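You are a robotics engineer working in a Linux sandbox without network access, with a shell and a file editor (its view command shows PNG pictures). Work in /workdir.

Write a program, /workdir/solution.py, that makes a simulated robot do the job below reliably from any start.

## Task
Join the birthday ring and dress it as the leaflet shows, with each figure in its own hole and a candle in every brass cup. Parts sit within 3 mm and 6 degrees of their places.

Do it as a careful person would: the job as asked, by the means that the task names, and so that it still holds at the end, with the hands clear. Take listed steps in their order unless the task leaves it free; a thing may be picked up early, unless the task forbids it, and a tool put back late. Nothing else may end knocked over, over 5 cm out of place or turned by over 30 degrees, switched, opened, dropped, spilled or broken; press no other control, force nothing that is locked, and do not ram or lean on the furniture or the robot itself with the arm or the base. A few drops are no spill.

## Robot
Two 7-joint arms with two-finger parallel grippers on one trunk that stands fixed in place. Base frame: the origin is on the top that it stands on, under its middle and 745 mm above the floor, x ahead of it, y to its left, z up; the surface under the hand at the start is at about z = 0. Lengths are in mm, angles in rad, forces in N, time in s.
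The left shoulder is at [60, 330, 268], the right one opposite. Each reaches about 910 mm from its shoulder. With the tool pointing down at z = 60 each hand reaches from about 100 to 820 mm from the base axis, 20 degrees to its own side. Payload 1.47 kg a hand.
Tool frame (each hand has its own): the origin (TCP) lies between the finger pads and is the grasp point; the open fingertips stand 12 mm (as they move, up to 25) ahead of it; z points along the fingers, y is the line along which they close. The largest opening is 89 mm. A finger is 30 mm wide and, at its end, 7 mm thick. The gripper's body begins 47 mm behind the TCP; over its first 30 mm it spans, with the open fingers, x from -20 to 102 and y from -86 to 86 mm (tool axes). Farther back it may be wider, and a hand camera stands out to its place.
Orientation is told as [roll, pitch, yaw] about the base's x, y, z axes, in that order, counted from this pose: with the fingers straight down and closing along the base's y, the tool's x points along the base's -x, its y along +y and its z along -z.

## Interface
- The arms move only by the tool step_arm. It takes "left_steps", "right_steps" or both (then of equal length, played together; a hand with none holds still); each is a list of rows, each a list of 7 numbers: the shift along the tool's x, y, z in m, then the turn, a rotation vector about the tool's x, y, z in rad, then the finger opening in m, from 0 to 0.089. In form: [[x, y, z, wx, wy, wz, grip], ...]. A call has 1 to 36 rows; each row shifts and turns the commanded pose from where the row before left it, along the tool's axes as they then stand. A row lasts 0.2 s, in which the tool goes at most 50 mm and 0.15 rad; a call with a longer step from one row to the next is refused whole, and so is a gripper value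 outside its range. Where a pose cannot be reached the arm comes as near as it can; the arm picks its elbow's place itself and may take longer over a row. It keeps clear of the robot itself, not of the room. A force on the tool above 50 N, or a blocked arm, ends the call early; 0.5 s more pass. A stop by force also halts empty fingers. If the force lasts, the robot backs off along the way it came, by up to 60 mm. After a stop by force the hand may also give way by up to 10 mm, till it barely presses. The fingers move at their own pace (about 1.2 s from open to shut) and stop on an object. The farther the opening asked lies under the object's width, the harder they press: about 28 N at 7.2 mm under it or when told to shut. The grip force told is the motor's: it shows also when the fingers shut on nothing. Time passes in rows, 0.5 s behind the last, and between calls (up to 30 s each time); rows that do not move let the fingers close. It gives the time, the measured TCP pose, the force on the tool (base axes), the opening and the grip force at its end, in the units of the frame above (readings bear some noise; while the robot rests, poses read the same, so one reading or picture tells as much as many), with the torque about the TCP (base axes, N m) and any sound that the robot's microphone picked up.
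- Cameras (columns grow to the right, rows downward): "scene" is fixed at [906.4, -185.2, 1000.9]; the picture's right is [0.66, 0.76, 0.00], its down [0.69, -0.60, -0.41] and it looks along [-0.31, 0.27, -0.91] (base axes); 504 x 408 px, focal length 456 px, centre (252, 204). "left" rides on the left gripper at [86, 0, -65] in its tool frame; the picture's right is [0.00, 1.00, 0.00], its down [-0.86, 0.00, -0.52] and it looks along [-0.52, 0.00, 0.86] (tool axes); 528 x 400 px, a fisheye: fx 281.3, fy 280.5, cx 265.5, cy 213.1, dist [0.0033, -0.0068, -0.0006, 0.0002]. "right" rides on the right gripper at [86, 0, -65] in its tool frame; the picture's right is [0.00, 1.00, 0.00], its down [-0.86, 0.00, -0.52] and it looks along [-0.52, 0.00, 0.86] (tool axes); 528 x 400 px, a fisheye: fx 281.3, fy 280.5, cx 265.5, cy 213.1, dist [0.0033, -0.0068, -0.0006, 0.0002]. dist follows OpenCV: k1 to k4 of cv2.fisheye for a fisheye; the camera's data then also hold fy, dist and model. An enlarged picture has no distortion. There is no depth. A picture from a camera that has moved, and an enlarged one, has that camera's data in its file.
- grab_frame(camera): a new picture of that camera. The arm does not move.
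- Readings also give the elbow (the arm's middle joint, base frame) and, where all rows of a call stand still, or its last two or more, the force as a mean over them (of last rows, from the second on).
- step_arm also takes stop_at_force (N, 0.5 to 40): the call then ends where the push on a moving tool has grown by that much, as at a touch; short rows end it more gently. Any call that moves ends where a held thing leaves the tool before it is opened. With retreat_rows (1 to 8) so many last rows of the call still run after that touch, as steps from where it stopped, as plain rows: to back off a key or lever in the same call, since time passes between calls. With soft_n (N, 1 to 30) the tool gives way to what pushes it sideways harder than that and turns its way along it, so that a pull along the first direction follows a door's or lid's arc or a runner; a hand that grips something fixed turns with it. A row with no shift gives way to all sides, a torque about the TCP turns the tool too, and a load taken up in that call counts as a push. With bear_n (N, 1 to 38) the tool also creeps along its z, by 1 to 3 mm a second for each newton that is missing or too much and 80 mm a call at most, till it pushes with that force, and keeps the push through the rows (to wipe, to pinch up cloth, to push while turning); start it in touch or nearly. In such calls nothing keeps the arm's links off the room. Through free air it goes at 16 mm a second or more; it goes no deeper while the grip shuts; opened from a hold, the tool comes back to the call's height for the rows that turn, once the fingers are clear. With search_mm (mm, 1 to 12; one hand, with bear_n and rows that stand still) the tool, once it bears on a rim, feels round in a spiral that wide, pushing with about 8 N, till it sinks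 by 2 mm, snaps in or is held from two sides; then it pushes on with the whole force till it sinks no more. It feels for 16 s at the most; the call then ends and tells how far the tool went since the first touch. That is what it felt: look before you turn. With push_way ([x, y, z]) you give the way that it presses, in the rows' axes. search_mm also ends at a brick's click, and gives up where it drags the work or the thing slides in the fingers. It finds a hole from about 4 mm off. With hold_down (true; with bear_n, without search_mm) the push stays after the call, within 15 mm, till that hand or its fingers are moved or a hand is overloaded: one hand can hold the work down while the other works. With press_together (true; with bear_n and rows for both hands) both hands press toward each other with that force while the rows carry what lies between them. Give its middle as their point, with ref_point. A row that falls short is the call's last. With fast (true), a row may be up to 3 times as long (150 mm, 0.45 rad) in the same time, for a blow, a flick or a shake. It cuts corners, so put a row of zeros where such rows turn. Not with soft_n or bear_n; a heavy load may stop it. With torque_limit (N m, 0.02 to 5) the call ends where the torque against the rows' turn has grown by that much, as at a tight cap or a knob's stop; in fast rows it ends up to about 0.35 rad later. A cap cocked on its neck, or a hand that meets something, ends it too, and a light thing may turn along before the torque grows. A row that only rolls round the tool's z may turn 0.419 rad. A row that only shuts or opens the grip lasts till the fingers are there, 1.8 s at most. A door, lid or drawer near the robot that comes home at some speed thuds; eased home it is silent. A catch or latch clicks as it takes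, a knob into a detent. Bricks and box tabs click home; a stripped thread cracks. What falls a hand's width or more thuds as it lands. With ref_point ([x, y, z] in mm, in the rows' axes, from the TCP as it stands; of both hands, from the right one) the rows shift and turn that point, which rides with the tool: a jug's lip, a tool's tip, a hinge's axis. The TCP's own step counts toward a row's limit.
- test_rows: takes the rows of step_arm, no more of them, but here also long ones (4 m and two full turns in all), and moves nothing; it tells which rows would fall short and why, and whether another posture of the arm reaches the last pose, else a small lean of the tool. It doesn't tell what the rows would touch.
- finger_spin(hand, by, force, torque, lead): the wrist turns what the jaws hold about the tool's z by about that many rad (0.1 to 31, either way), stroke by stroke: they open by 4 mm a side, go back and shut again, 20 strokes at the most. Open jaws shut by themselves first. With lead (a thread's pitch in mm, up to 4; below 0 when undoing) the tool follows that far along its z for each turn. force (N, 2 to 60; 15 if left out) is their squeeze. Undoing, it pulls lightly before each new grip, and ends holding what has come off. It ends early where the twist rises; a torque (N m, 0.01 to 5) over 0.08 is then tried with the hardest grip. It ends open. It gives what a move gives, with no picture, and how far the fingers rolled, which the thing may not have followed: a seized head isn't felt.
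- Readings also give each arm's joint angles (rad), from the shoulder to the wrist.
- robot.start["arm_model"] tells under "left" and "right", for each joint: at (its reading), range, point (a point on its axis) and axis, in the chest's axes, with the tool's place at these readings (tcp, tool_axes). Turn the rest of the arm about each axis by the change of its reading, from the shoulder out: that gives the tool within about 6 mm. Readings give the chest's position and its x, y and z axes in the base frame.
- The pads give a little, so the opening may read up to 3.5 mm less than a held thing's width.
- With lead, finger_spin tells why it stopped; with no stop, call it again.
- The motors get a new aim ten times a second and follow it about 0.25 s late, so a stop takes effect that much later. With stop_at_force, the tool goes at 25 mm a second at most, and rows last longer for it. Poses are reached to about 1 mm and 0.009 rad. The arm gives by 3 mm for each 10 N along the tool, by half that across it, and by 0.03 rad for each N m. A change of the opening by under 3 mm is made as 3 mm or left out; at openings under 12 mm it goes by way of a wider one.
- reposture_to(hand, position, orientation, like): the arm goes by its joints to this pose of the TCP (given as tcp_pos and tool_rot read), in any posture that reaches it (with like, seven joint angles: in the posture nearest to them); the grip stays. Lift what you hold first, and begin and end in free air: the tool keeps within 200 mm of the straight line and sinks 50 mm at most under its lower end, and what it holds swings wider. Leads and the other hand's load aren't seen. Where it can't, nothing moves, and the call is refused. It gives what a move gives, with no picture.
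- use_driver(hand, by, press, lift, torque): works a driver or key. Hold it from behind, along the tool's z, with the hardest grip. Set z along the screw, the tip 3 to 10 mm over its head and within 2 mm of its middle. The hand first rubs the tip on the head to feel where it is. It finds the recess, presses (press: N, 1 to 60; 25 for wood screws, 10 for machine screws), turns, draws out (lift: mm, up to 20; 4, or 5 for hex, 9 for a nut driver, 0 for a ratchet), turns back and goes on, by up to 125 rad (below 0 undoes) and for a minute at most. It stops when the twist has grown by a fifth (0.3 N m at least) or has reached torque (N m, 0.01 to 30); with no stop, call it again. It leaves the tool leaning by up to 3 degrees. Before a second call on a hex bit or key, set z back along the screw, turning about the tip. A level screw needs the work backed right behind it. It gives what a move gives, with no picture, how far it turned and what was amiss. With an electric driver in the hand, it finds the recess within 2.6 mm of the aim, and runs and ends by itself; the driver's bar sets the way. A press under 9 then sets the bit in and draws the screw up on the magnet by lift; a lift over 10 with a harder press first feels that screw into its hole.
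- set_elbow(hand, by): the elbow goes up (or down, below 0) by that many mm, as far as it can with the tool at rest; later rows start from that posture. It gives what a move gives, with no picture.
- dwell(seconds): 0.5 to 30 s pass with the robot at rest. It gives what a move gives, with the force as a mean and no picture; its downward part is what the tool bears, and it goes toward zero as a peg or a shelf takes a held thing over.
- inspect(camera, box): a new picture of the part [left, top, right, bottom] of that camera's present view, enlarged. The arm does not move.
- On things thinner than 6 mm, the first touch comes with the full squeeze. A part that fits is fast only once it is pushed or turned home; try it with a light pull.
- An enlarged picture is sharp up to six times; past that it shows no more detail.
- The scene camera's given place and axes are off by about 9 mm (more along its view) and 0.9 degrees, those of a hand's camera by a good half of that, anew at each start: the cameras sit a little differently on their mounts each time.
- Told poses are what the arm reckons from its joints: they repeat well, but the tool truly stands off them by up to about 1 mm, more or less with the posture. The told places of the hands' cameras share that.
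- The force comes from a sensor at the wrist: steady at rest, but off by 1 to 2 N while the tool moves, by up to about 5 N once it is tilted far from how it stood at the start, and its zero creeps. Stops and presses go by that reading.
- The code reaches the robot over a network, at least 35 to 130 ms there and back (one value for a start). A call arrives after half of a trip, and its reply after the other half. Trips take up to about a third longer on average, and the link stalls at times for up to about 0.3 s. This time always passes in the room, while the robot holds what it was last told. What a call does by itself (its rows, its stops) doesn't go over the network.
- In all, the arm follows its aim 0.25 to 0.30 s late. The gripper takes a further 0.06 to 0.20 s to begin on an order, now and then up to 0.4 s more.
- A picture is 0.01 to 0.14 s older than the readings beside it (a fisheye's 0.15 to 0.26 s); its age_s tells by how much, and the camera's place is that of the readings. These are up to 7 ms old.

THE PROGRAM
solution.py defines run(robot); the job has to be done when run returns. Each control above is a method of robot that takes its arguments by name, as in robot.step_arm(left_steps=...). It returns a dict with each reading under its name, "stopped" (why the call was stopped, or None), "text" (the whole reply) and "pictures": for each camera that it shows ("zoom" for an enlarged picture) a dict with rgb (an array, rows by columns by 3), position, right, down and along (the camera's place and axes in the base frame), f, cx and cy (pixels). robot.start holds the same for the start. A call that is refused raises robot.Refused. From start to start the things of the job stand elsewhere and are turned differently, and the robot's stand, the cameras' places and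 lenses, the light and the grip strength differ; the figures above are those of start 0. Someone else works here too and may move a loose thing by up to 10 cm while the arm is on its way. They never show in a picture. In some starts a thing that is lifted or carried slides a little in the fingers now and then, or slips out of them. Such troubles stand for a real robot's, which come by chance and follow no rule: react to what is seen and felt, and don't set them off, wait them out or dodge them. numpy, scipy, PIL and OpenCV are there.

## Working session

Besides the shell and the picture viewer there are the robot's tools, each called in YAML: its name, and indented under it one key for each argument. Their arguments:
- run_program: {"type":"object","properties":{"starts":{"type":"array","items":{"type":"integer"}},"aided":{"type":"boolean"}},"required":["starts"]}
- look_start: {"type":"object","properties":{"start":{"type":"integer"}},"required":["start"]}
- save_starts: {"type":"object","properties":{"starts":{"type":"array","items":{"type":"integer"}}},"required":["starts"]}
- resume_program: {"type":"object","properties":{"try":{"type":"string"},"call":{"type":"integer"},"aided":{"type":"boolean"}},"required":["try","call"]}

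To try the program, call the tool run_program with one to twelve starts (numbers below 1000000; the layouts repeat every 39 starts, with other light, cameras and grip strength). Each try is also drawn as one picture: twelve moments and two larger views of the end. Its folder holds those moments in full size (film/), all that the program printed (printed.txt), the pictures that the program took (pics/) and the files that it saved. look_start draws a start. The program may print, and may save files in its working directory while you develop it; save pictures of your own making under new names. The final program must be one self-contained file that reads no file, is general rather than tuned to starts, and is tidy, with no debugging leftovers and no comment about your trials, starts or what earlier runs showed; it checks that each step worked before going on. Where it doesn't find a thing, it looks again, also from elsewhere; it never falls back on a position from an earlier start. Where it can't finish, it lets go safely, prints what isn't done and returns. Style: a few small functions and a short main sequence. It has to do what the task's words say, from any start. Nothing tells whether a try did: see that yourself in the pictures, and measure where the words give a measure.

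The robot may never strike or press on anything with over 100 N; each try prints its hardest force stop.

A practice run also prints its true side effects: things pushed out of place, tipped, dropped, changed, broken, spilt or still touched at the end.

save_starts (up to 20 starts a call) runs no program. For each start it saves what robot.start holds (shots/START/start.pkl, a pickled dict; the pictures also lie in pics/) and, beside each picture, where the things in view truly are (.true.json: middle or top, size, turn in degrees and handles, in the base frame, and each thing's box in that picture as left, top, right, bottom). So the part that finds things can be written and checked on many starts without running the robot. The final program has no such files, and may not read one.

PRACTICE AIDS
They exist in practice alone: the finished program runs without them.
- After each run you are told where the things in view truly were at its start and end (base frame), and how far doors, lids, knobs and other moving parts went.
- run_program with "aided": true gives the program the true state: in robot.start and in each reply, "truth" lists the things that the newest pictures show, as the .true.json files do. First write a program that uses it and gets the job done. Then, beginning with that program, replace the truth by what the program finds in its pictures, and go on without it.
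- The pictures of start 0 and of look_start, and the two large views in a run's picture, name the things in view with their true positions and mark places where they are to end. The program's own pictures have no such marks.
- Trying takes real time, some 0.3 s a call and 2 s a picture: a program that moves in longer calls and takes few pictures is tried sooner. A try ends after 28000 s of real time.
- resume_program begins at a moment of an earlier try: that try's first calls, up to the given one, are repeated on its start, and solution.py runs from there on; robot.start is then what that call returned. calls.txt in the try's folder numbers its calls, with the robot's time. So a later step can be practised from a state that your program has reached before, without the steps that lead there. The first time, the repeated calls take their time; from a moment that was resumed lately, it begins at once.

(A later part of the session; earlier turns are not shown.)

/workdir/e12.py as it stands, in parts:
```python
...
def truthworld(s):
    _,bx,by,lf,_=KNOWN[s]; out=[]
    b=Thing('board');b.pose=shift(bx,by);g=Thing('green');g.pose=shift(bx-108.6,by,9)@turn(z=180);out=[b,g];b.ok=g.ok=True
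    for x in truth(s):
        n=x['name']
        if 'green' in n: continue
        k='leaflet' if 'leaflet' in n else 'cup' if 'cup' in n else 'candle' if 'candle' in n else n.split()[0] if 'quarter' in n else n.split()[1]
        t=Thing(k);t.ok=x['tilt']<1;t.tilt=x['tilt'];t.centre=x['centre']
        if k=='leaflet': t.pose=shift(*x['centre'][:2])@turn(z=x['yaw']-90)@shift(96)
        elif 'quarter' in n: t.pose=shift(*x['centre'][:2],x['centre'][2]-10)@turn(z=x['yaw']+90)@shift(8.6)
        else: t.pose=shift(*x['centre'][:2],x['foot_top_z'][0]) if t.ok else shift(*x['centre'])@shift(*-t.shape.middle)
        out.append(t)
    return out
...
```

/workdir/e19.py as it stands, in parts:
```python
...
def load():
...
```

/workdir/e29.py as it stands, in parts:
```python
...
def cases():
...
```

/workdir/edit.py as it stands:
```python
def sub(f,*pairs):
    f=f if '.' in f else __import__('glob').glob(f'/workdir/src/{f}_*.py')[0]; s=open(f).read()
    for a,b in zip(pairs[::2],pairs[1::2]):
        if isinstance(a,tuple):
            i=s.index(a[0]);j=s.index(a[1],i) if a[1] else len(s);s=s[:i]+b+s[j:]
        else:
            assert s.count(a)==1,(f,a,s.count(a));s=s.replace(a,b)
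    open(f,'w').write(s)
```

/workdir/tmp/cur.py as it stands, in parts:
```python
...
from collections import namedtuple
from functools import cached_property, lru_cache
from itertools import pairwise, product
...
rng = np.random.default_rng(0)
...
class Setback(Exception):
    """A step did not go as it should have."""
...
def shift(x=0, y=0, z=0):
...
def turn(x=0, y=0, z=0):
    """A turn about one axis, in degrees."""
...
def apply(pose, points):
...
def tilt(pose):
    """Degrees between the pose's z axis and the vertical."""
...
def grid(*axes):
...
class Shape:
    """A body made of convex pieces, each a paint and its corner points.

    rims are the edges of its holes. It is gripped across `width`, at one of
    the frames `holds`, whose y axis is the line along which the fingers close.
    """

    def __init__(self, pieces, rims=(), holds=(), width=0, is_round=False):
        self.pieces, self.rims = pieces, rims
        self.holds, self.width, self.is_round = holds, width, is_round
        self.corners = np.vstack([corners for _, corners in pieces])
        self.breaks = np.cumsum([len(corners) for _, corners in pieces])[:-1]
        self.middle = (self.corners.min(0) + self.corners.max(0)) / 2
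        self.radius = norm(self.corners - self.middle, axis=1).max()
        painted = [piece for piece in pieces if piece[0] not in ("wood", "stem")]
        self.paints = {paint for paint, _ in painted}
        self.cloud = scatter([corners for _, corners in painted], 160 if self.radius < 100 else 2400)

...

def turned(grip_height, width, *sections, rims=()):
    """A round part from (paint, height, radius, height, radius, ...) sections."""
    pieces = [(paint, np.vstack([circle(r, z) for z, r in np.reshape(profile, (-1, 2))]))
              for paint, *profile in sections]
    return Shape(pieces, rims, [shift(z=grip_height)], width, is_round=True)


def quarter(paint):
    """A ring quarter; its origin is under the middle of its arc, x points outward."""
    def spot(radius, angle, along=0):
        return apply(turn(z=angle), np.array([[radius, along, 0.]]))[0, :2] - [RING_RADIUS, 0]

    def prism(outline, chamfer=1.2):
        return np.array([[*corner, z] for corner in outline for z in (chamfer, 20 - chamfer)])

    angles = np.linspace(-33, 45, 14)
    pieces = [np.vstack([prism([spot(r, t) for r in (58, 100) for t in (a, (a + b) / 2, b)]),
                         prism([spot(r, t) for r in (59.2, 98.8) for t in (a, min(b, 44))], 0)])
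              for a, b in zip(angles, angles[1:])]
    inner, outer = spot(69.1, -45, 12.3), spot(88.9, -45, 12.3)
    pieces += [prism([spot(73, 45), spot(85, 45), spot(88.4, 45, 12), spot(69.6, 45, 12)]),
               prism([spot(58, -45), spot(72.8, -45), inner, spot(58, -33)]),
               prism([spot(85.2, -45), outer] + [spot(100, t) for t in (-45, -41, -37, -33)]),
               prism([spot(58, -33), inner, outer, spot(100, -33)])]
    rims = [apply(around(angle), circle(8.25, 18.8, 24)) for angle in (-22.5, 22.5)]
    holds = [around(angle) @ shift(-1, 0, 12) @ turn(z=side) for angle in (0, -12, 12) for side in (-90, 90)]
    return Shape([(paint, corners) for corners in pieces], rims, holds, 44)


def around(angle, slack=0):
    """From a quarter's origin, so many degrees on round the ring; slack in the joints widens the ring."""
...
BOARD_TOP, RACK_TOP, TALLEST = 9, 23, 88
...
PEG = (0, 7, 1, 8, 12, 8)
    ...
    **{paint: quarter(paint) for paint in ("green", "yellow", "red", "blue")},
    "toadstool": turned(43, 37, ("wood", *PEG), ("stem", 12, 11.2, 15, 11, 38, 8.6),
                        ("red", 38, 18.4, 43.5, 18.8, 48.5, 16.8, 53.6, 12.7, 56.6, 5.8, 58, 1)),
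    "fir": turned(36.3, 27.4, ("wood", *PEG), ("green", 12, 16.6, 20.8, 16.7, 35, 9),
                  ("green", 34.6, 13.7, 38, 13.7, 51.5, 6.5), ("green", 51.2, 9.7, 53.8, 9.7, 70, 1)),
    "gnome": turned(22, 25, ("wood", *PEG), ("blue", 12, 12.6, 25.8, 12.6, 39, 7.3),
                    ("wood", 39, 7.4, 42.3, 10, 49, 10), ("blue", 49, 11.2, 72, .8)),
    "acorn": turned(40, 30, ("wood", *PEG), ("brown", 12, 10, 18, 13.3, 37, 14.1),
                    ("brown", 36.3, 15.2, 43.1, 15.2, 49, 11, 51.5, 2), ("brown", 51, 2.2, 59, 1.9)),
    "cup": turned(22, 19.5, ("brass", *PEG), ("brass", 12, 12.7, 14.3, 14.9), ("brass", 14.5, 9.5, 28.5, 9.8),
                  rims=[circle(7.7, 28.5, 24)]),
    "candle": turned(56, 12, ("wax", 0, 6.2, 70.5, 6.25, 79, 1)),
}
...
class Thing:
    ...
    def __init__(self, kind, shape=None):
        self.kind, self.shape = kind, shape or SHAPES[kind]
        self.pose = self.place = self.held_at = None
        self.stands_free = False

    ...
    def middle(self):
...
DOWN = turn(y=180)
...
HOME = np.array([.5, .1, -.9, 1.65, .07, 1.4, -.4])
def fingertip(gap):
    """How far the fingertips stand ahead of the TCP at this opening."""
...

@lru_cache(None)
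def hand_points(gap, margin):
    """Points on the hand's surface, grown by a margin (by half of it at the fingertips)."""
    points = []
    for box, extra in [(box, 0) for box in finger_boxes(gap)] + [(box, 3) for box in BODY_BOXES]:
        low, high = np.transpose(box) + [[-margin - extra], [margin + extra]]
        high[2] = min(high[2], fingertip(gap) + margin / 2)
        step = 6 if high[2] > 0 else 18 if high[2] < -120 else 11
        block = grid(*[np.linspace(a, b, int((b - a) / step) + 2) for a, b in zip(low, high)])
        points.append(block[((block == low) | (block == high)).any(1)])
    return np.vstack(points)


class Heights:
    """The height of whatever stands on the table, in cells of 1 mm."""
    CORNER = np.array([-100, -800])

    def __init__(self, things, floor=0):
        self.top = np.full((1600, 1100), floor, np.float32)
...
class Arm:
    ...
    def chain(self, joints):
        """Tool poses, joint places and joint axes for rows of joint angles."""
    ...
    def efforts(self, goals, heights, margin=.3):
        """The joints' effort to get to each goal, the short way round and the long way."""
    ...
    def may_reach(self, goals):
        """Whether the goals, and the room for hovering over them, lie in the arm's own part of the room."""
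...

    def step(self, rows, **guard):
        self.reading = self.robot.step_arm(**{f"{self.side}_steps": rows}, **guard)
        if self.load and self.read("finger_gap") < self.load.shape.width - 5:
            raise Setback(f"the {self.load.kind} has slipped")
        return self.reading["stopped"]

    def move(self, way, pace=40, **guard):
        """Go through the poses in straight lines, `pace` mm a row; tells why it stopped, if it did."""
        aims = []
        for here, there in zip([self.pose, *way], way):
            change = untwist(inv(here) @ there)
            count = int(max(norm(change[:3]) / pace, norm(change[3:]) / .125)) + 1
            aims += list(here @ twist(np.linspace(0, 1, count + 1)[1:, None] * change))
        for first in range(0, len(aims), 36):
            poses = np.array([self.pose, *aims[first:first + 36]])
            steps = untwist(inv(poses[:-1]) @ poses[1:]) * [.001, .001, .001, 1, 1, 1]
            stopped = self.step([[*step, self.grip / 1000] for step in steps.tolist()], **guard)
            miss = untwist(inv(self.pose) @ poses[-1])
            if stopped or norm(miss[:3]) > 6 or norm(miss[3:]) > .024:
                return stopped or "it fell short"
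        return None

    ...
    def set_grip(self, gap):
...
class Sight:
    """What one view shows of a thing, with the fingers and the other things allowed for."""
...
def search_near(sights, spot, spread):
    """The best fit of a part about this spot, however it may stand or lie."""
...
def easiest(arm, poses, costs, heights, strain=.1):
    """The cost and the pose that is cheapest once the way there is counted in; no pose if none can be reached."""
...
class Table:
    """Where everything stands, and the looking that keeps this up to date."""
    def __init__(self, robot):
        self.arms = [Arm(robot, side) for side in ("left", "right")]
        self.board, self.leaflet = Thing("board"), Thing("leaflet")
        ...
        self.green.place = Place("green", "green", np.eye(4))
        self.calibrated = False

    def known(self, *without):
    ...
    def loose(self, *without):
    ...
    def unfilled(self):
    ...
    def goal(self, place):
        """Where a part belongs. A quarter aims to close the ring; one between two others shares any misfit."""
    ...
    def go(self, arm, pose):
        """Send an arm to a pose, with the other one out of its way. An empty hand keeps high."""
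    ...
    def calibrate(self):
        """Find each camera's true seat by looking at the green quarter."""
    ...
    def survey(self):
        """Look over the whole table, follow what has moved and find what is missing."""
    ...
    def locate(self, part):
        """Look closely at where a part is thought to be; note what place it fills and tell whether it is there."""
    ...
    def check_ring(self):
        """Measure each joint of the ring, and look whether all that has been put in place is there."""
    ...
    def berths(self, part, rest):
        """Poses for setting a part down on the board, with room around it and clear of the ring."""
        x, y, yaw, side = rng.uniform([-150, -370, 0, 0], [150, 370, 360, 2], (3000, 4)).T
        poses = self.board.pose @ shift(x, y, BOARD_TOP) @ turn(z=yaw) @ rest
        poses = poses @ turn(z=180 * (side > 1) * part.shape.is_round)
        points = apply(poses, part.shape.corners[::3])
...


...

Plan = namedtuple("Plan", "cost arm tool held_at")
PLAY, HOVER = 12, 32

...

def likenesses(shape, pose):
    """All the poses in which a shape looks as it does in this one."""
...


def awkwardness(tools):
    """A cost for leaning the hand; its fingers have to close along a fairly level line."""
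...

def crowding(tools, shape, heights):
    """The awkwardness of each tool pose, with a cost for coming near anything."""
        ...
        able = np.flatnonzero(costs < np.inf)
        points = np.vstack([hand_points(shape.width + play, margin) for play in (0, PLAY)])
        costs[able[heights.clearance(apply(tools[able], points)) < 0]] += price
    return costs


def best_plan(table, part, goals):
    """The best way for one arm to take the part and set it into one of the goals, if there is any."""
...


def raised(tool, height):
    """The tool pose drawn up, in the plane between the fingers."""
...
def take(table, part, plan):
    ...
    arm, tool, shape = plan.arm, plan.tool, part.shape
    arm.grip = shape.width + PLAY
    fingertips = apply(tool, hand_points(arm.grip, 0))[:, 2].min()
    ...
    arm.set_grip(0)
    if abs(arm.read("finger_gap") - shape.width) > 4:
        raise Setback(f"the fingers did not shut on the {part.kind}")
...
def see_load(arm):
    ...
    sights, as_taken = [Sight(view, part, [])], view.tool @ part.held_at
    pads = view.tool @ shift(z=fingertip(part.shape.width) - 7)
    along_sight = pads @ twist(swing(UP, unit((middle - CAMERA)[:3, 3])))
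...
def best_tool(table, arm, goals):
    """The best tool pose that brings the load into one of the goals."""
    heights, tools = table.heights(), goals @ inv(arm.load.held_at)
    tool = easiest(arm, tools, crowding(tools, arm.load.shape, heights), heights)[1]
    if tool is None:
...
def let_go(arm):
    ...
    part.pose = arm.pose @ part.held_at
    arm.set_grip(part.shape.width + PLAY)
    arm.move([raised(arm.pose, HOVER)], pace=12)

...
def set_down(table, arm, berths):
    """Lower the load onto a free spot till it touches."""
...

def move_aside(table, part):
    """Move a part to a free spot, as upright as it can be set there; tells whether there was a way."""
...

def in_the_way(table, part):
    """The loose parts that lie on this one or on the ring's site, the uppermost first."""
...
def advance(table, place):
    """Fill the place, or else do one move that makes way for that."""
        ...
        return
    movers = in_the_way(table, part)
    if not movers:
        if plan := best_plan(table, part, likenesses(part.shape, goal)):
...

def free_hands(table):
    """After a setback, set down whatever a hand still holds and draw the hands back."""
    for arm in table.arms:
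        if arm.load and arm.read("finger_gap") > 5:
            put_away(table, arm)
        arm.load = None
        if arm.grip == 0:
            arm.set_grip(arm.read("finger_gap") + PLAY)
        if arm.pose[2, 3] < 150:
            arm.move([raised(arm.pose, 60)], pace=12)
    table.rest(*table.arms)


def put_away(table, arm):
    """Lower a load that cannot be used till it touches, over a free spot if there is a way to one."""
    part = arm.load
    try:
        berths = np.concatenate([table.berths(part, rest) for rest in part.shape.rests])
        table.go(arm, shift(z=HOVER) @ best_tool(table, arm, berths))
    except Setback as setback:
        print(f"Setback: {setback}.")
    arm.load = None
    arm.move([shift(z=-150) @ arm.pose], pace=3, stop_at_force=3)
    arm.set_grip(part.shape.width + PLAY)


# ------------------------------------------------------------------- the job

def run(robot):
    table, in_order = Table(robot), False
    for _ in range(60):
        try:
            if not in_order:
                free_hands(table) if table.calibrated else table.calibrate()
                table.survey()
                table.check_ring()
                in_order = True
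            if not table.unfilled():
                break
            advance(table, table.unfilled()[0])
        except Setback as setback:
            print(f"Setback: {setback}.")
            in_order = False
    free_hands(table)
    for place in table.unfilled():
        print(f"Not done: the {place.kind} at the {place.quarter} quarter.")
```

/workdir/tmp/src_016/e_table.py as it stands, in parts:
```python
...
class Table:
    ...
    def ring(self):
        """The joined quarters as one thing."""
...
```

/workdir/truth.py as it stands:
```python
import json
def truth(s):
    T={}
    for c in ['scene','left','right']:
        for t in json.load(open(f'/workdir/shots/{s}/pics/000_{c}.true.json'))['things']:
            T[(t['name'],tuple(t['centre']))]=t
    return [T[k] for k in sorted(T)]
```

```bash
cd /workdir && export OMP_NUM_THREADS=1 && python - <<'E'
from edit import sub
sub('a','''    rims are the edges of its holes. It is gripped across `width`, at one of
    the frames `holds`, whose y axis is the line along which the fingers close.
''','''    rims are the edges of its holes. Each of its holds is a frame, whose y axis
    is the line along which the fingers close, and its width there.
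''',"holds=(), width=0, is_round=False):","holds=(), is_round=False):",
"""        self.pieces, self.rims = pieces, rims
        self.holds, self.width, self.is_round = holds, width, is_round
""","""        self.pieces, self.rims, self.holds, self.is_round = pieces, rims, holds, is_round
""",
'''def turned(grip_height, width, *sections, rims=()):
    """A round part from (paint, height, radius, height, radius, ...) sections."""''','''def turned(holds, *sections, rims=()):
    """A round part from {height: width} holds and (paint, height, radius, height, radius, ...) sections."""''',
"[shift(z=grip_height)], width, is_round=True)","[(shift(z=z), width) for z, width in holds.items()], is_round=True)",
"holds = [around(angle) @ shift(-1, 0, 12) @ turn(z=side) for","holds = [(around(angle) @ shift(-1, 0, 12) @ turn(z=side), 44) for",
"rims, holds, 44)","rims, holds)",
"turned(43, 37,","turned({43: 37},","turned(36.3, 27.4,","turned({36.3: 27.4},","turned(22, 25,","turned({22: 25},",
"turned(40, 30,","turned({40: 30},","turned(56, 12,","turned({56: 12},",
'''turned(22, 19.5, ("brass", *PEG), ("brass", 12, 12.7, 14.3, 14.9), ("brass", 14.5, 9.5, 28.5, 9.8),
                  rims=''','''turned({22: 19.5, 14: 29.5}, ("brass", *PEG), ("brass", 12, 12.7, 14.3, 14.9),
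                  ("brass", 14.5, 9.5, 28.5, 9.8), rims=''',
"self.stands_free = False","self.detours = 0")
sub('b',("    def step(self, rows","    def move("),'''    def step(self, rows, **guard):
        gap = self.read("finger_gap")
        self.reading = self.robot.step_arm(**{f"{self.side}_steps": rows}, **guard)
        dropped = "left the tool" in str(self.reading["stopped"]) or self.read("finger_gap") < 3
        if self.load and (dropped or self.read("finger_gap") < gap - 4):
            kind, self.load = self.load.kind, None if dropped else self.load
            raise Setback(f"the {kind} has slipped")
        return self.reading["stopped"]

''')
sub('e',"""        poses = self.board.pose @ shift(x, y, BOARD_TOP) @ turn(z=yaw) @ rest
""","""        if tilt(rest) > 1:
            yaw = 90 + 180 * (yaw > 180)
        poses = self.board.pose @ shift(x, y, BOARD_TOP) @ turn(z=yaw) @ rest
""",'''"""Poses for setting a part down on the board, with room around it and clear of the ring."""''',
'''"""Poses for a part on the board, with room around it and clear of the ring; a lying one points sideways."""''',
"        self.calibrated = False\n","        self.calibrated, self.setbacks = False, 0\n")
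sub('f','Plan = namedtuple("Plan", "cost arm tool held_at")\nPLAY, HOVER = 12, 32','Plan = namedtuple("Plan", "cost arm tool held_at width goals", defaults=[np.inf] + [None] * 5)\nPLAY, HOVER, EASY = 12, 32, 7',
("@lru_cache(None)\ndef grips","def likenesses"),'''@lru_cache(None)
def grips(shape):
    """The ways to hold a shape: how much each is disliked, the shape's pose in the tool frame and its width."""
    choices = (grid(range(-150, 151, 10), (-12, -8, 0, 8, 12), (3, 5, 8, 12)) if shape.is_round
               else grid(range(-20, 21, 10), [0], (4, 7)))
    ways = []
    for (hold, width), (lean, aside, depth) in product(shape.holds, choices):
        held_at = inv(hold @ turn(y=lean) @ DOWN @ shift(aside, 0, depth - fingertip(width)))
        x, y, z = apply(held_at, shape.corners).T
        if not ((abs(y) > width / 2 + 1.5) & (abs(x) < 17) & (z < fingertip(width) + 2)).any():
            off_middle = norm((hold[:3, 3] - shape.middle)[:2])
            hides_socket = not shape.is_round and held_at[0, 1] > 0
            on_flange = width > shape.holds[0][1]
            ways.append(((aside / 10) ** 2 + 5 / depth + off_middle / 40 + hides_socket + 3 * on_flange, held_at, width))
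    return ways


''',
"def crowding(tools, shape, heights):","def crowding(tools, width, heights):",
"hand_points(shape.width + play, margin)","hand_points(int(width + play), margin)",
("def best_plan(","def raised("),'''def best_plan(table, part, goals, limit=np.inf):
    """The best way under a cost limit for one arm to take the part and set it into one of the goals."""
    heights, starts = table.heights(part), likenesses(part.shape, part.pose)
    ways = [(dislike + rng.uniform(0, .2 + table.setbacks / 2), held_at, width, starts @ inv(held_at), goals @ inv(held_at))
            for dislike, held_at, width in grips(part.shape)]
    bounds = [dislike + awkwardness(takes).min() + awkwardness(puts).min(initial=np.inf)
              for dislike, _, _, takes, puts in ways]
    best = Plan(limit)
    for i in np.argsort(bounds):
        dislike, held_at, width, takes, puts = ways[i]
        if bounds[i] + .5 >= best.cost:
            break
        take_costs = crowding(takes, width, heights)
        if dislike + take_costs.min() >= best.cost:
            continue
        put_costs = crowding(puts, width, heights)
        for arm in table.arms:
            if dislike + take_costs.min() + put_costs.min() + .3 < best.cost:
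                cost, tool = easiest(arm, takes, take_costs, heights)
                cost += dislike + (easiest(arm, puts, put_costs, heights)[0] if cost < np.inf else 0)
                best = Plan(cost, arm, tool, held_at, width, goals) if cost < best.cost else best
    return best


''',
"arm.grip = shape.width + PLAY","arm.grip = plan.width + PLAY",
'abs(arm.read("finger_gap") - shape.width) > 4','abs(arm.read("finger_gap") - plan.width) > 4',
"fingertip(part.shape.width) - 7","fingertip(view.gap) - 7",
"crowding(tools, arm.load.shape, heights)",'crowding(tools, arm.read("finger_gap"), heights)',
'''    arm.set_grip(part.shape.width + PLAY)
    arm.move([raised(arm.pose, HOVER)], pace=12)''','''    arm.set_grip(arm.read("finger_gap") + PLAY - 1)
    arm.move([raised(arm.pose, HOVER)], pace=12)''',
("def move_aside(","def in_the_way("),'''def move_aside(table, part, limit):
    """Move a part to a free spot, upright unless that is much harder; tells whether there was a way under the limit."""
    best = Plan(limit + 6)
    for rest in part.shape.rests:
        if tilt(rest) < tilt(part.pose) + 20:
            plan = best_plan(table, part, table.berths(part, rest), min(best.cost, limit) - 6 * (tilt(rest) > 1))
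            best = plan if plan.arm else best
    if best.arm:
        part.detours += 1 if tilt(best.goals[0]) < 1 else .4
        take(table, part, best)
        set_down(table, best.arm, best.goals)
    return bool(best.arm)


''',
("    movers = in_the_way(table, part)\n    if not movers:","def free_hands("),'''    movers, plan = in_the_way(table, part), Plan()
    if not movers:
        plan = best_plan(table, part, likenesses(part.shape, goal))
    if not movers and plan.cost > EASY:
        gaps = {other: min(norm(other.middle - spot) for spot in (part.middle, goal[:3, 3])) for other in table.loose()}
        movers = sorted((other for other in gaps if gaps[other] < 150 and (other is part or not plan.arm)),
                        key=lambda other: (int(other.detours), gaps[other]))
    for mover in movers:
        if mover is not part and not table.locate(mover):
            raise Setback(f"a {mover.kind} is missing")
        if mover.place or move_aside(table, mover, plan.cost - 1 - 4 * mover.detours):
            return
    if not plan.arm:
        raise Setback(f"there is no way to take the {part.kind}")
    take(table, part, plan)
    insert(table, plan.arm, place)
    table.setbacks = 0


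''',
("def free_hands(","# ------------------------------------------------------------------- the job"),'''def free_hands(table):
    """Set down whatever a hand still holds and draw the hands back."""
    for arm in table.arms:
        if arm.load:
            put_away(table, arm)
        if arm.grip == 0:
            arm.set_grip(arm.read("finger_gap") + PLAY)
        if arm.pose[2, 3] < 150:
            arm.move([raised(arm.pose, 60)], pace=12)
    table.rest(*table.arms)


def put_away(table, arm):
    """Lower a load that cannot be used till it touches, over a free spot if there is a way to one."""
    part = arm.load
    with suppress(Setback):
        berths = np.concatenate([table.berths(part, rest) for rest in part.shape.rests])
        table.go(arm, shift(z=HOVER) @ best_tool(table, arm, berths))
    if arm.load:
        arm.load = None
        arm.move([shift(z=-150) @ arm.pose], pace=3, stop_at_force=3)


''',
("def run(robot):",None),'''def run(robot):
    table, in_order = Table(robot), False
    for _ in range(80):
        try:
            if not in_order:
                free_hands(table) if table.calibrated else table.calibrate()
                table.survey()
                table.check_ring()
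                in_order = True
            if not table.unfilled():
                break
            advance(table, table.unfilled()[0])
        except Setback as setback:
            print(f"Setback: {setback}.")
            in_order, table.setbacks = False, table.setbacks + 1
            if table.setbacks > 8:
                break
    free_hands(table)
    for place in table.unfilled():
        print(f"Not done: the {place.kind} at the {place.quarter} quarter.")
''')
sub('a',"from functools import","from contextlib import suppress\nfrom functools import")
sub('f',"    best = Plan(limit + 6)\n","    best = Plan(limit)\n","min(best.cost, limit) - 6","best.cost - 6")
E
cat > e32.py <<'E'
"""kinematic simulation of the advance loop on all layouts (random azimuth for lying parts)"""
from e12 import *
import cur
from multiprocessing import Pool
class KArm(Arm):
    def read(s,n): return s.q if n=='joint angles' else s.gap
    @property
    def pose(s): return s.chain(s.q[None])[0][0]
def world(s,seed):
    r=np.random.default_rng(seed);T=Table(types.SimpleNamespace(start=pickle.load(open(f'shots/{s}/start.pkl','rb'))));W=truthworld(s)
    for a in T.arms: a.__class__=KArm;a.q=HOME-[.1,0,-.1,0,0,0,0];a.gap=89
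    T.board.pose=W[0].pose;T.green.pose=W[1].pose;T.leaflet.pose=W[0].pose@shift(-195)
    for t in W[2:]:
        if t.kind=='leaflet': T.leaflet.pose=t.pose;continue
        p=next(p for p in T.parts if p.kind==t.kind and p.pose is None);p.pose=t.pose
        if t.shape.is_round and t.tilt>3:
            p.pose=shift(*t.centre)@turn(z=r.uniform(0,360))@turn(y=t.tilt)@shift(*-t.shape.middle)
    return T
def one(job):
    s,seed=job;T=world(s,seed);out=[];t0=time.time()
    def take(T,p,plan):
        plan.arm.gap=plan.width;plan.arm.load=p;p.held_at=plan.held_at;p.was=tilt(p.pose);p.pose=None;T.plan=plan
    def fin(T,arm,goals,tag):
        tool=best_tool(T,arm,goals);p=arm.load;p.pose=tool@p.held_at;arm.load=None;pl=T.plan
        if tag or pl.cost>4: out.append(f"{tag}{p.kind[:3]}{p.was:.0f}{'>%.0f'%tilt(p.pose) if tag else ''}{arm.side[0].upper()}:{pl.cost:.0f}({tilt(pl.tool@DOWN):.0f},{tilt(tool@DOWN):.0f}{'F' if pl.width==29.5 else ''})")
        return p
    def insert(T,arm,place): fin(T,arm,likenesses(arm.load.shape,T.goal(place)),'').place=place
    cur.take=take;cur.insert=insert;cur.set_down=lambda T,arm,b:fin(T,arm,b,'m-');T.locate=lambda p:True
    for p in T.parts:
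        if p.pose is None: p.pose=T.board.pose@shift(-105,144+54*rng.integers(4),10) if p.kind=='candle' else T.board.pose@shift(*rng.uniform([-100,-350],[100,-200]),9)
    for k in range(50):
        if not T.unfilled(): break
        try: advance(T,T.unfilled()[0])
        except Setback as e: out.append(f'!!{e}');break
    return f'{s}/{seed} {time.time()-t0:.0f}s '+' '.join(out)
if __name__=='__main__':
    for o in Pool(2).imap(one,[(int(s),int(k)) for k in sys.argv[1].split(',') for s in sys.argv[2:] or range(39)]): print(o,flush=True)
E
timeout 570 python e32.py 0
```

```text
0/0 6s m-fir0>0L:1(0,0) toa58R:4(18,40)
1/0 7s m-cup63>0L:9(7,70)
2/0 5s m-cup0>0L:1(0,0)
3/0 4s 
4/0 51s m-fir0>0R:1(0,0) cup0R:4(20,20) m-can0>0R:1(0,0) m-can0>0R:1(0,0) !!there is no way to take the gnome
5/0 5s 
6/0 5s m-cup0>0R:1(0,0)
7/0 20s m-fir100>100L:3(0,0) m-cup63>0L:17(44,20F) m-fir100>100L:2(0,0) m-fir100>100R:1(0,0) fir100L:10(50,50)
8/0 6s m-cup0>0R:1(0,0)
9/0 4s 
10/0 7s m-fir0>0R:1(0,0) m-red0>0R:2(0,0) m-cup63>0L:6(13,50)
11/0 5s m-fir0>0L:1(0,0)
12/0 4s 
13/0 6s m-fir50>0R:10(23,40)
14/0 5s m-cup0>0R:1(0,0)
15/0 4s m-red0>0R:1(0,0)
16/0 3s 
17/0 126s m-cup63>0L:8(3,60) m-gno94>93L:2(4,3) m-gno93>93R:1(3,3) m-gno93>93R:1(3,3) m-can0>0L:1(0,0) m-can0>0L:1(0,0) m-gno93>93R:2(3,3) m-gno93>93R:1(3,3) m-gno93>93R:1(3,3) m-gno93>93R:1(3,3) m-gno93>93R:2(3,3) m-gno93>93R:1(3,3) m-gno93>93R:1(3,3) m-gno93>93R:1(3,3) m-gno93>93R:1(3,3) m-gno93>93R:1(3,3) m-gno93>93R:1(3,3) m-gno93>93R:1(3,3) m-gno93>93R:1(3,3) m-gno93>93R:1(3,3) m-gno93>93R:1(3,3) m-gno93>93R:1(3,3) m-gno93>93R:2(3,3) m-gno93>93R:1(3,3) m-gno93>93R:1(3,3) m-gno93>93R:1(3,3) m-gno93>93R:1(3,3) m-gno93>93R:1(3,3) m-gno93>93R:1(3,3) m-gno93>93R:1(3,3) m-gno93>93R:1(3,3) m-gno93>93R:1(3,3) m-gno93>93R:1(3,3) m-gno93>93R:1(3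,3) m-gno93>93R:1(3,3) m-gno93>93R:1(3,3) m-gno93>93R:1(3,3) m-gno93>93R:1(3,3) m-gno93>93R:1(3,3) m-gno93>93R:1(3,3)
18/0 5s m-fir0>0R:1(0,0)
19/0 12s m-cup109>63L:12(29,17F) cup63R:7(53,10) aco84L:7(24,60)
20/0 175s m-cup111>63R:13(34,17F) cup63R:7(53,10) cup0L:4(20,20) m-fir73>0R:8(3,70) m-can0>0R:1(0,0) m-toa0>0R:1(10,10) m-cup107>63L:9(27,17F) cup63R:7(53,10) m-gno94>93R:5(16,7) m-gno93>93R:1(3,3) m-gno93>93R:1(3,3) m-can0>0R:1(0,0) m-gno93>93R:1(3,3) m-gno93>93R:1(3,3) m-can0>0R:1(0,0) m-gno93>93R:2(3,3) m-gno93>93R:1(3,3) m-gno93>93R:1(3,3) m-can0>0R:1(0,0) m-gno93>93R:1(3,3) m-gno93>93R:2(3,3) m-gno93>93R:1(3,3) m-can0>0R:1(0,0) m-gno93>93R:2(3,3) m-gno93>93R:1(3,3) m-can0>0R:1(0,0) m-gno93>93R:1(3,3) m-gno93>93R:1(3,3) m-can0>0R:1(0,0) m-gno93>93R:1(3,3) m-gno93>93R:1(3,3) m-gno93>93R:1(3,3) m-can0>0R:1(0,0) m-gno93>93R:2(3,3) m-gno93>93R:1(3,3) m-can0>0R:1(0,0) m-gno93>93R:1(3,3) m-gno93>93R:1(3,3) m-gno93>93R:1(3,3) m-can0>0R:1(0,0) m-gno93>93R:1(3,3) m-gno93>93R:2(3,3) m-gno93>93R:1(3,3)
21/0 5s m-blu0>0R:1(0,0)
22/0 5s m-fir100>100R:2(0,0) red0R:6(20,20) fir100L:10(50,50)
23/0 6s m-cup0>0R:1(0,0)
24/0 5s 
25/0 144s m-toa0>0R:2(20,20) m-fir0>0R:1(0,0) m-can0>0L:1(0,0) m-can0>0L:1(0,0) m-can0>0R:1(0,0) !!there is no way to take the cup
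26/0 7s m-fir0>0L:1(0,0) m-can4>0R:1(4,0) gno70L:14(14,70)
27/0 10s m-gno59>0L:5(29,30) m-fir100>100L:2(10,10) m-fir100>100R:2(0,0) fir100L:10(50,50)
28/0 5s 
29/0 6s cup63R:9(53,10)
30/0 5s m-cup0>0R:1(0,0)multiprocessing.pool.RemoteTraceback: 
"""
Traceback (most recent call last):
  File "/workdir/e32.py", line 20, in one
    s,seed=job;T=world(s,seed);out=[];t0=time.time()
                 ~~~~~^^^^^^^^
  File "/workdir/e32.py", line 10, in world
    r=np.random.default_rng(seed);T=Table(types.SimpleNamespace(start=pickle.load(open(f'shots/{s}/start.pkl','rb'))));W=truthworld(s)
                                                                                                                         ~~~~~~~~~~^^^
  File "/workdir/e12.py", line 10, in truthworld
    t=Thing(k);t.ok=x['tilt']<1;t.tilt=x['tilt'];t.centre=x['centre']
  File "/workdir/tmp/cur.py", line 200, in __init__
    self.kind, self.shape = kind, shape or SHAPES[kind]
                                           ~~~~~~^^^^^^
KeyError: 'ring'
"""

The above exception was the direct cause of the following exception:

Traceback (most recent call last):
  File "/workdir/e32.py", line 37, in <module>
    for o in Pool(2).imap(one,[(int(s),int(k)) for k in sys.argv[1].split(',') for s in sys.argv[2:] or range(39)]): print(o,flush=True)
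             ~~~~~~~~~~~~^^^^^^^^^^^^^^^^^^^^^^^^^^^^^^^^^^^^^^^^^^^^^^^^^^^^^^^^^^^^^^^^^^^^^^^^^^^^^^^^^^^^^^^^^^
KeyError: 'ring'
```

```bash
cd /workdir && export OMP_NUM_THREADS=1 && python - <<'E'
from edit import sub
sub('a',"turned({36.3: 27.4},","turned({36.3: 27.4, 52.5: 19.4},","turned({22: 25},","turned({22: 25, 49: 22.4},")
sub('f',"""            on_flange = width > shape.holds[0][1]
""","""            second_best = width != shape.holds[0][1]
""","3 * on_flange","2 * second_best")
from truth import truth
import collections
for s in range(39):
    n=[x['name'] for x in truth(s)];odd=[(x['name'],x['centre'],x['size'],x['tilt']) for x in truth(s) if not any(k in x['name'] for k in ('quarter','cup','birthday candle','figure','leaflet'))]
    if odd: print(s,odd)
for s in (4,17,20,25): print(s,[(x['name'].split()[-2][:4]+x['name'].split()[-1][:3],*[int(u) for u in x['centre']],x['tilt']) for x in truth(s) if x['tilt']>3 or 'leaf' in x['name']])
E
sed -i 's/range(50)/range(26)/' e32.py; timeout 500 python e32.py 0 4 7 17 20 22 25 26 27
```

```text
31 [('birthday ring kit board', [475.0, 0.0, 12.0], [740.0, 310.0, 23.0], 0)]
4 [('ringlea', 287, -168, 133, 0), ('candcup', 625, 116, 24, 8), ('ringqua', 734, -362, 18, 18), ('gnomfig', 733, 167, 17, 112)]
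17 [('candcup', 746, 237, 13, 63), ('gnomfig', 552, 427, 12, 94)]
20 [('ringlea', 278, -117, 133, 0), ('candcup', 687, 250, 14, 107), ('candcup', 763, -145, 14, 111), ('firfig', 587, 25, 31, 73), ('gnomfig', 528, 270, 12, 94)]
25 [('ringlea', 228, -41, 133, 0), ('candcup', 532, 229, 24, 7), ('candcup', 597, 302, 14, 107)]
4/0 52s m-fir0>0R:1(0,0) cup0R:4(20,20) m-can0>0R:1(0,0) m-can0>0R:1(0,0) !!there is no way to take the gnome
7/0 19s m-fir100>100L:3(0,0) m-cup63>0L:16(44,20F) m-fir100>100L:2(0,0) fir100L:11(50,50)
17/0 17s m-cup63>0L:8(3,60) m-gno94>93L:1(4,3) m-gno93>93R:1(3,3) gno93R:11(53,40)
20/0 99s m-cup111>63R:12(34,17F) cup63R:7(53,10) cup0L:4(20,20) m-fir73>0R:8(19,60) m-can0>0R:1(0,0) m-toa0>0R:1(10,10) m-cup107>110L:6(23,20F) m-cup110>63R:6(10,37) cup63R:8(13,50) gno94L:11(34,60)
22/0 15s m-fir100>100R:1(0,0) red0R:6(20,20) m-fir100>100R:1(0,0) m-fir100>100R:2(0,0) m-fir100>100R:2(0,0) fir100L:10(50,50)
25/0 129s m-toa0>0R:2(20,20) m-fir0>0R:1(0,0) m-can0>0L:1(0,0) m-can0>0L:1(0,0) m-can0>0R:1(0,0) m-cup107>63L:6(7,37) cup63R:7(53,10)
26/0 6s m-fir0>0L:1(0,0) gno70L:12(0,70)
27/0 11s m-gno59>0L:5(29,30) m-fir100>100L:2(10,10) m-fir100>100R:2(0,0) m-fir100>100R:2(0,0) fir100L:11(50,50)
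```

```bash
cd /workdir && export OMP_NUM_THREADS=1 && sed -i "s/        if 'green' in n: continue/        if 'green' in n or 'board' in n: continue/" e12.py && cat > e33.py <<'E'
from e29 import *
out={}
for s,t,C,O in cases():
    if t.tilt<15: continue
    pose,q=search_near([Sight(v,t,O) for v in C],np.array(t.centre),6);x=next(x for x in truth(s) if x['centre']==t.centre)
    out[s,t.kind]=pose
    print(s,t.kind,'azim',round(float(np.degrees(np.arctan2(pose[1,2],pose[0,2])))),{k:v for k,v in x.items() if k not in('name','box')})
pickle.dump(out,open('tmp/lying.pkl','wb'))
E
python e33.py | cut -c1-260
```

```text
1 cup azim 90 {'centre': [409.0, 395.0, 13.0], 'size': [29.0, 29.0, 28.0], 'yaw': 38.0, 'tilt': 63, 'foot_top_z': [-11.0, 37.0]}
7 fir azim -39 {'centre': [624.0, 91.0, 23.0], 'size': [33.0, 33.0, 70.0], 'yaw': 46.0, 'tilt': 100, 'foot_top_z': [-5.0, 51.0]}
7 cup azim 0 {'centre': [744.0, 133.0, 13.0], 'size': [29.0, 29.0, 28.0], 'yaw': 81.0, 'tilt': 63, 'foot_top_z': [-10.0, 36.0]}
19 acorn azim 105 {'centre': [466.0, 352.0, 14.0], 'size': [30.0, 30.0, 59.0], 'yaw': 14.0, 'tilt': 84, 'foot_top_z': [-4.0, 32.0]}
19 cup azim 5 {'centre': [711.0, -31.0, 14.0], 'size': [29.0, 29.0, 28.0], 'yaw': -85.0, 'tilt': 109, 'foot_top_z': [-5.0, 32.0]}
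27 fir azim 179 {'centre': [360.0, 334.0, 14.0], 'size': [33.0, 33.0, 70.0], 'yaw': 73.0, 'tilt': 100, 'foot_top_z': [-14.0, 42.0]}
27 gnome azim 88 {'centre': [562.0, 414.0, 34.0], 'size': [25.0, 25.0, 72.0], 'yaw': 141.0, 'tilt': 59, 'foot_top_z': [0.0, 67.0]}
4 gnome azim -1 {'centre': [733.0, 167.0, 17.0], 'size': [25.0, 25.0, 72.0], 'yaw': -123.0, 'tilt': 112, 'foot_top_z': [-12.0, 46.0]}
13 fir azim -178 {'centre': [287.0, 53.0, 28.0], 'size': [33.0, 33.0, 70.0], 'yaw': 96.0, 'tilt': 50, 'foot_top_z': [-9.0, 64.0]}
26 gnome azim 179 {'centre': [395.0, 159.0, 29.0], 'size': [25.0, 25.0, 72.0], 'yaw': -1.0, 'tilt': 70, 'foot_top_z': [5.0, 54.0]}
26 gnome azim 179 {'centre': [395.0, 159.0, 29.0], 'size': [25.0, 25.0, 72.0], 'yaw': -1.0, 'tilt': 70, 'foot_top_z': [5.0, 54.0]}
38 gnome azim 88 {'centre': [473.0, 430.0, 12.0], 'size': [25.0, 25.0, 72.0], 'yaw': 88.0, 'tilt': 94, 'foot_top_z': [-3.0, 27.0]}
```

```bash
cd /workdir && export OMP_NUM_THREADS=1 && python - <<'E'
from edit import sub
sub('f',"best.cost - 6 * (tilt(rest) > 1)","best.cost - 11 * (tilt(rest) > 1)",
"        part.detours += 1 if tilt(best.goals[0]) < 1 else .4\n","        part.detours += 1\n",
"key=lambda other: (int(other.detours), gaps[other]))","key=lambda other: (other.detours - 2 * (tilt(other.pose) > 20), gaps[other]))")
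sub('e32.py',"    return T\n","        if (s,t.kind) in LY and t.tilt>15: p.pose=LY[s,t.kind]\n    return T\n","class KArm","LY=pickle.load(open('tmp/lying.pkl','rb'))\nclass KArm")
E
timeout 560 python e32.py 0 1 4 7 13 19 26 27 38 31 33 34 35 36 37
```

```text
1/0 7s m-cup63>0L:7(13,50)
4/0 67s m-fir0>0R:1(0,0) cup0R:4(20,20) m-can0>0R:1(0,0) m-can0>0R:1(0,0) !!there is no way to take the gnome
7/0 15s m-fir100>100L:2(0,0) cup63L:11(16,70) fir100L:13(50,50)
13/0 5s fir51L:8(1,50)
19/0 14s m-cup110>63R:9(10,57F) cup63R:8(3,60) aco84L:7(44,40)
26/0 8s m-fir0>0L:1(0,0) m-gno70>0R:13(0,70)
27/0 18s m-gno60>0L:5(30,30) m-fir100>100L:5(10,10) m-fir100>100L:2(0,0) m-fir100>100R:2(0,0) m-fir100>100R:2(0,0) m-gno0>0R:1(0,0) fir100L:10(50,50)
38/0 9s m-cup0>0L:1(0,0) gno94L:11(24,70)
31/0 5s 
33/0 9s m-red0>0R:3(10,10) m-fir100>100L:3(10,10) fir100R:10(50,50)
34/0 6s m-fir0>0R:1(0,0) m-cup0>0L:1(0,0) blu0R:5(20,20)
35/0 5s gno70L:7(20,50)
36/0 5s 
37/0 8s m-fir0>0L:1(0,0) m-cup0>0L:1(0,0) cup63L:9(3,60)
```

```bash
cd /workdir && export OMP_NUM_THREADS=1 && cat > e34.py <<'E'
from e32 import *
T=world(4,0);p=next(p for p in T.parts if p.kind=='gnome');H=T.heights(p);st=likenesses(p.shape,p.pose);print(p.pose.round(2))
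n=0
for dis,h,w in grips(p.shape):
    tk=st@inv(h);c=crowding(tk,w,H)
    if c.min()<5:
        a=T.arms[0];e=easiest(a,tk,c,H)[0];n+=1
        if n%12==0: print(round(dis,1),w,round(tilt(h@DOWN)),c.min().round(1),a.may_reach(tk[c<9]).any(),a.efforts(tk[c<9],H).min(),a.efforts(tk[c<9],H,0).min(),tk[c.argmin()][:3,3].round())
E
python e34.py | head -30
```

```text
[[-2.3000e-01 -3.0000e-01  9.3000e-01  6.9955e+02]
 [-8.1000e-01  5.9000e-01 -1.0000e-02  1.6602e+02]
 [-5.5000e-01 -7.5000e-01 -3.7000e-01  3.0650e+01]
 [ 0.0000e+00  0.0000e+00  0.0000e+00  1.0000e+00]]
1.3 25 140 2.3 True inf 2.3792825367190127 [719. 166.  41.]
0.6 25 130 3.8 True inf 2.47696885597642 [715. 166.  38.]
1.0 25 120 0.2 True inf 2.4193673879416684 [717. 166.  42.]
2.3 25 110 0.0 True inf 2.564592769471306 [729. 166.  44.]
3.1 25 110 0.0 True inf 2.4781622394667813 [709. 166.  45.]
0.6 25 100 0.7 False inf inf [723. 166.  39.]
1.6 25 90 1.2 False inf inf [735. 166.  38.]
2.4 25 80 2.6 False inf inf [741. 166.  33.]
1.6 25 70 3.3 False inf inf [727. 166.  42.]
2.1 25 50 4.6 False inf inf [729. 166.  41.]
1.3 25 80 2.6 False inf inf [722. 166.  41.]
1.7 25 90 0.8 False inf inf [728. 166.  43.]
1.9 25 100 3.5 False inf 1.4579683007876798 [711. 166.  37.]
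2.1 25 100 0.7 False inf inf [735. 166.  36.]
0.4 25 110 3.2 True 1.0766270461065093 1.0766270461065093 [720. 166.  35.]
2.3 25 120 0.2 True 0.8868650387923663 0.8868650387923663 [709. 166.  43.]
1.9 25 120 3.4 True 1.0140568581999148 1.0140568581999148 [730. 166.  37.]
2.1 25 130 1.0 True 1.0837303645679996 1.0837303645679996 [726. 166.  42.]
1.6 25 150 3.0 True 1.5673259007339067 1.5673259007339067 [714. 166.  43.]
4.1 22.4 130 1.8 True inf 2.4887981792259124 [751. 166.  32.]
4.1 22.4 110 0.4 False inf 2.810783780732291 [758. 165.  29.]
3.0 22.4 100 3.5 False inf inf [749. 166.  32.]
3.7 22.4 80 4.6 False inf inf [757. 165.  31.]
4.3 22.4 60 4.3 False inf inf [757. 165.  32.]
3.6 22.4 80 2.6 False inf inf [749. 166.  33.]
4.3 22.4 100 0.7 False inf inf [742. 166.  35.]
```

```bash
cd /workdir && export OMP_NUM_THREADS=1 && cat > e34.py <<'E'
from e32 import *
T=world(4,0);p=next(p for p in T.parts if p.kind=='gnome');H=T.heights(p);st=likenesses(p.shape,p.pose)
for rest in p.shape.rests:
    B=T.berths(p,rest);pl=best_plan(T,p,B);print(tilt(rest),len(B),pl.cost,B[:3,:3,3].round().tolist())
    if pl.arm: print(pl.held_at.round(1),pl.width)
print([(q.kind,q.middle.round().tolist()) for q in T.parts if q.pose is not None])
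E
python e34.py | head -30
```

```text
0.0 60 inf [[675.0, -254.0, 9.0], [661.0, -266.0, 9.0], [665.0, -261.0, 9.0]]
92.99999999999999 60 5.362280819386523 [[684.0, -266.0, 23.0], [666.0, -239.0, 23.0], [681.0, -265.0, 23.0]]
[[  0.6   0.    0.8 -24.9]
 [  0.    1.    0.    0. ]
 [ -0.8  -0.    0.6   7.6]
 [  0.    0.    0.    1. ]] 25
[('green', [475.0, -150.0, 19.0]), ('yellow', [618.0, -384.0, 19.0]), ('red', [734.0, -362.0, 18.0]), ('blue', [474.0, -365.0, 19.0]), ('toadstool', [560.0, 102.0, 40.0]), ('fir', [489.0, -256.0, 44.0]), ('acorn', [497.0, 209.0, 38.0]), ('gnome', [733.0, 166.0, 17.0]), ('cup', [560.0, 243.0, 14.0]), ('cup', [625.0, 116.0, 24.0]), ('cup', [676.0, -60.0, 23.0]), ('cup', [702.0, 57.0, 23.0]), ('candle', [470.0, -6.0, 48.0]), ('candle', [470.0, 48.0, 48.0]), ('candle', [470.0, 102.0, 48.0]), ('candle', [470.0, 156.0, 48.0])]
```

```bash
cd /workdir && export OMP_NUM_THREADS=1 && python - <<'E'
from edit import sub
sub('e',("        room = np.minimum(self.heights(part)",None),'''        heights = self.heights(part)
        room = np.minimum(heights.room(points).min(1), from_ring - SITE)
        hand_room = heights.room(apply(poses, grid([0], [0], (90, 150)))).min(1)
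        faults = from_ring / 8 - np.minimum(room, 45) - np.minimum(hand_room, 45) + rng.uniform(0, 30, len(poses))
        best = np.argsort(faults)[:80]
        return poses[best[room[best] > 8]]
''')
E
timeout 570 python e32.py 0 4 7 19 27 17 20 22 25 33 10 29 32 35 37
```

```text
4/0 98s m-fir0>0R:1(0,0) cup0R:4(20,20) m-can0>0R:1(0,0) m-can0>0R:1(0,0) !!there is no way to take the gnome
7/0 22s m-fir100>100L:2(0,0) cup63L:11(16,70) fir100L:10(50,50)
19/0 18s m-cup110>63R:9(10,57F) cup63R:8(13,50) aco84L:7(44,40)
27/0 18s m-gno60>0L:5(30,30) m-fir100>100L:5(10,10) fir100L:10(50,50)
17/0 12s m-cup63>0L:8(53,10) gno94L:11(34,60)
20/0 62s m-cup111>63R:12(34,17F) cup63R:8(13,50) cup0L:4(20,20) m-fir73>0R:8(3,70) m-cup107>63L:8(27,17F) cup63R:7(53,10) gno94L:11(34,60)
22/0 5s m-fir100>0R:9(60,40) red0R:6(20,20)
25/0 28s m-cup107>110L:8(33,30F) m-cup110>63R:6(10,37) cup63R:8(13,50)
33/0 9s m-red0>0R:3(10,10) m-fir100>100L:3(10,10) fir100R:10(50,50)
10/0 9s m-fir0>0R:1(0,0) m-red0>0R:2(0,0) m-cup63>0L:6(13,50)
29/0 7s cup63R:9(53,10)
32/0 8s m-blu0>0R:2(0,0) m-fir56>0R:12(25,50)
35/0 5s gno70L:7(20,50)
37/0 8s m-fir0>0L:1(0,0) m-cup0>0L:1(0,0) cup63L:9(3,60)
```

```bash
cd /workdir && export OMP_NUM_THREADS=1 && cat > e34.py <<'E'
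from e32 import *
import e32
w0=e32.world
def w(s,k):
    global T;T=w0(s,k);return T
e32.world=w;print(one((4,0)))
p=next(p for p in T.parts if p.kind=='gnome');print(in_the_way(T,p),[(q.kind,q.middle.round().tolist()) for q in T.loose()])
for rest in p.shape.rests:
    B=T.berths(p,rest);pl=best_plan(T,p,B);print(tilt(rest),len(B),pl.cost,B[:3,:3,3].round().tolist())
E
python e34.py | head -30
```

```text
4/0 87s m-fir0>0R:1(0,0) cup0R:4(20,20) m-can0>0R:1(0,0) m-can0>0R:1(0,0) !!there is no way to take the gnome
[] [('gnome', [733.0, 166.0, 17.0]), ('candle', [595.0, -306.0, 48.0]), ('candle', [616.0, -404.0, 48.0]), ('candle', [470.0, 102.0, 48.0]), ('candle', [470.0, 156.0, 48.0])]
0.0 80 inf [[486.0, -329.0, 9.0], [484.0, -339.0, 9.0], [482.0, -342.0, 9.0]]
92.99999999999999 80 5.31402023498388 [[673.0, -281.0, 23.0], [478.0, -302.0, 23.0], [485.0, -322.0, 23.0]]
```

```bash
cd /workdir && export OMP_NUM_THREADS=1 && cat >> e34.py <<'E'
bp=cur.best_plan
def spy(T,p,g,limit=np.inf):
    t0=time.time();o=bp(T,p,g,limit);print(p.kind,len(g),limit,o.cost,bool(o.arm),round(time.time()-t0));return o
cur.best_plan=spy
try: advance(T,T.unfilled()[0])
except Setback as e: print(e)
E
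python e34.py | tail -8; sed -n '/^def move_aside/,/^def free_hands/p' src/f_work.py
```

```text
4/0 84s m-fir0>0R:1(0,0) cup0R:4(20,20) m-can0>0R:1(0,0) m-can0>0R:1(0,0) !!there is no way to take the gnome
[] [('gnome', [733.0, 166.0, 17.0]), ('candle', [595.0, -306.0, 48.0]), ('candle', [616.0, -404.0, 48.0]), ('candle', [470.0, 102.0, 48.0]), ('candle', [470.0, 156.0, 48.0])]
0.0 80 inf [[486.0, -329.0, 9.0], [484.0, -339.0, 9.0], [482.0, -342.0, 9.0]]
92.99999999999999 80 5.31402023498388 [[673.0, -281.0, 23.0], [478.0, -302.0, 23.0], [485.0, -322.0, 23.0]]
gnome 24 inf inf False 1
gnome 80 inf inf False 3
gnome 80 inf 5.382663534135084 True 11
def move_aside(table, part, limit):
    """Move a part to a free spot, upright unless that is much harder; tells whether there was a way under the limit."""
    best = Plan(limit)
    for rest in part.shape.rests:
        if tilt(rest) < tilt(part.pose) + 20:
            plan = best_plan(table, part, table.berths(part, rest), best.cost - 11 * (tilt(rest) > 1))
            best = plan if plan.arm else best
    if best.arm:
        part.detours += 1
        take(table, part, best)
        set_down(table, best.arm, best.goals)
    return bool(best.arm)


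def in_the_way(table, part):
    """The loose parts that lie on this one or on the ring's site, the uppermost first."""
    def covers(other):
        points = apply(part.pose, part.shape.cloud)
        return other.middle[2] > part.middle[2] and (Heights([other]).under(points) > points[:, 2]).mean() > .05

    return sorted((other for other in table.loose(part)
                   if covers(other) or norm((other.points - table.centre())[:, :2], axis=1).min() < SITE),
                  key=lambda other: -other.middle[2])


def advance(table, place):
    """Fill the place, or else do one move that makes way for that."""
    goal = table.goal(place)
    part = min((part for part in table.loose() if part.kind == place.kind), default=None,
               key=lambda part: norm(part.middle - goal[:3, 3]))
    if not part or not table.locate(part):
        raise Setback(f"a {place.kind} is missing")
    if part.place:
        return
    movers, plan = in_the_way(table, part), Plan()
    if not movers:
        plan = best_plan(table, part, likenesses(part.shape, goal))
    if not movers and plan.cost > EASY:
        gaps = {other: min(norm(other.middle - spot) for spot in (part.middle, goal[:3, 3])) for other in table.loose()}
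        movers = sorted((other for other in gaps if gaps[other] < 150 and (other is part or not plan.arm)),
                        key=lambda other: (other.detours - 2 * (tilt(other.pose) > 20), gaps[other]))
    for mover in movers:
        if mover is not part and not table.locate(mover):
            raise Setback(f"a {mover.kind} is missing")
        if mover.place or move_aside(table, mover, plan.cost - 1 - 4 * mover.detours):
            return
    if not plan.arm:
        raise Setback(f"there is no way to take the {part.kind}")
    take(table, part, plan)
    insert(table, plan.arm, place)
    table.setbacks = 0


def free_hands(table):
```

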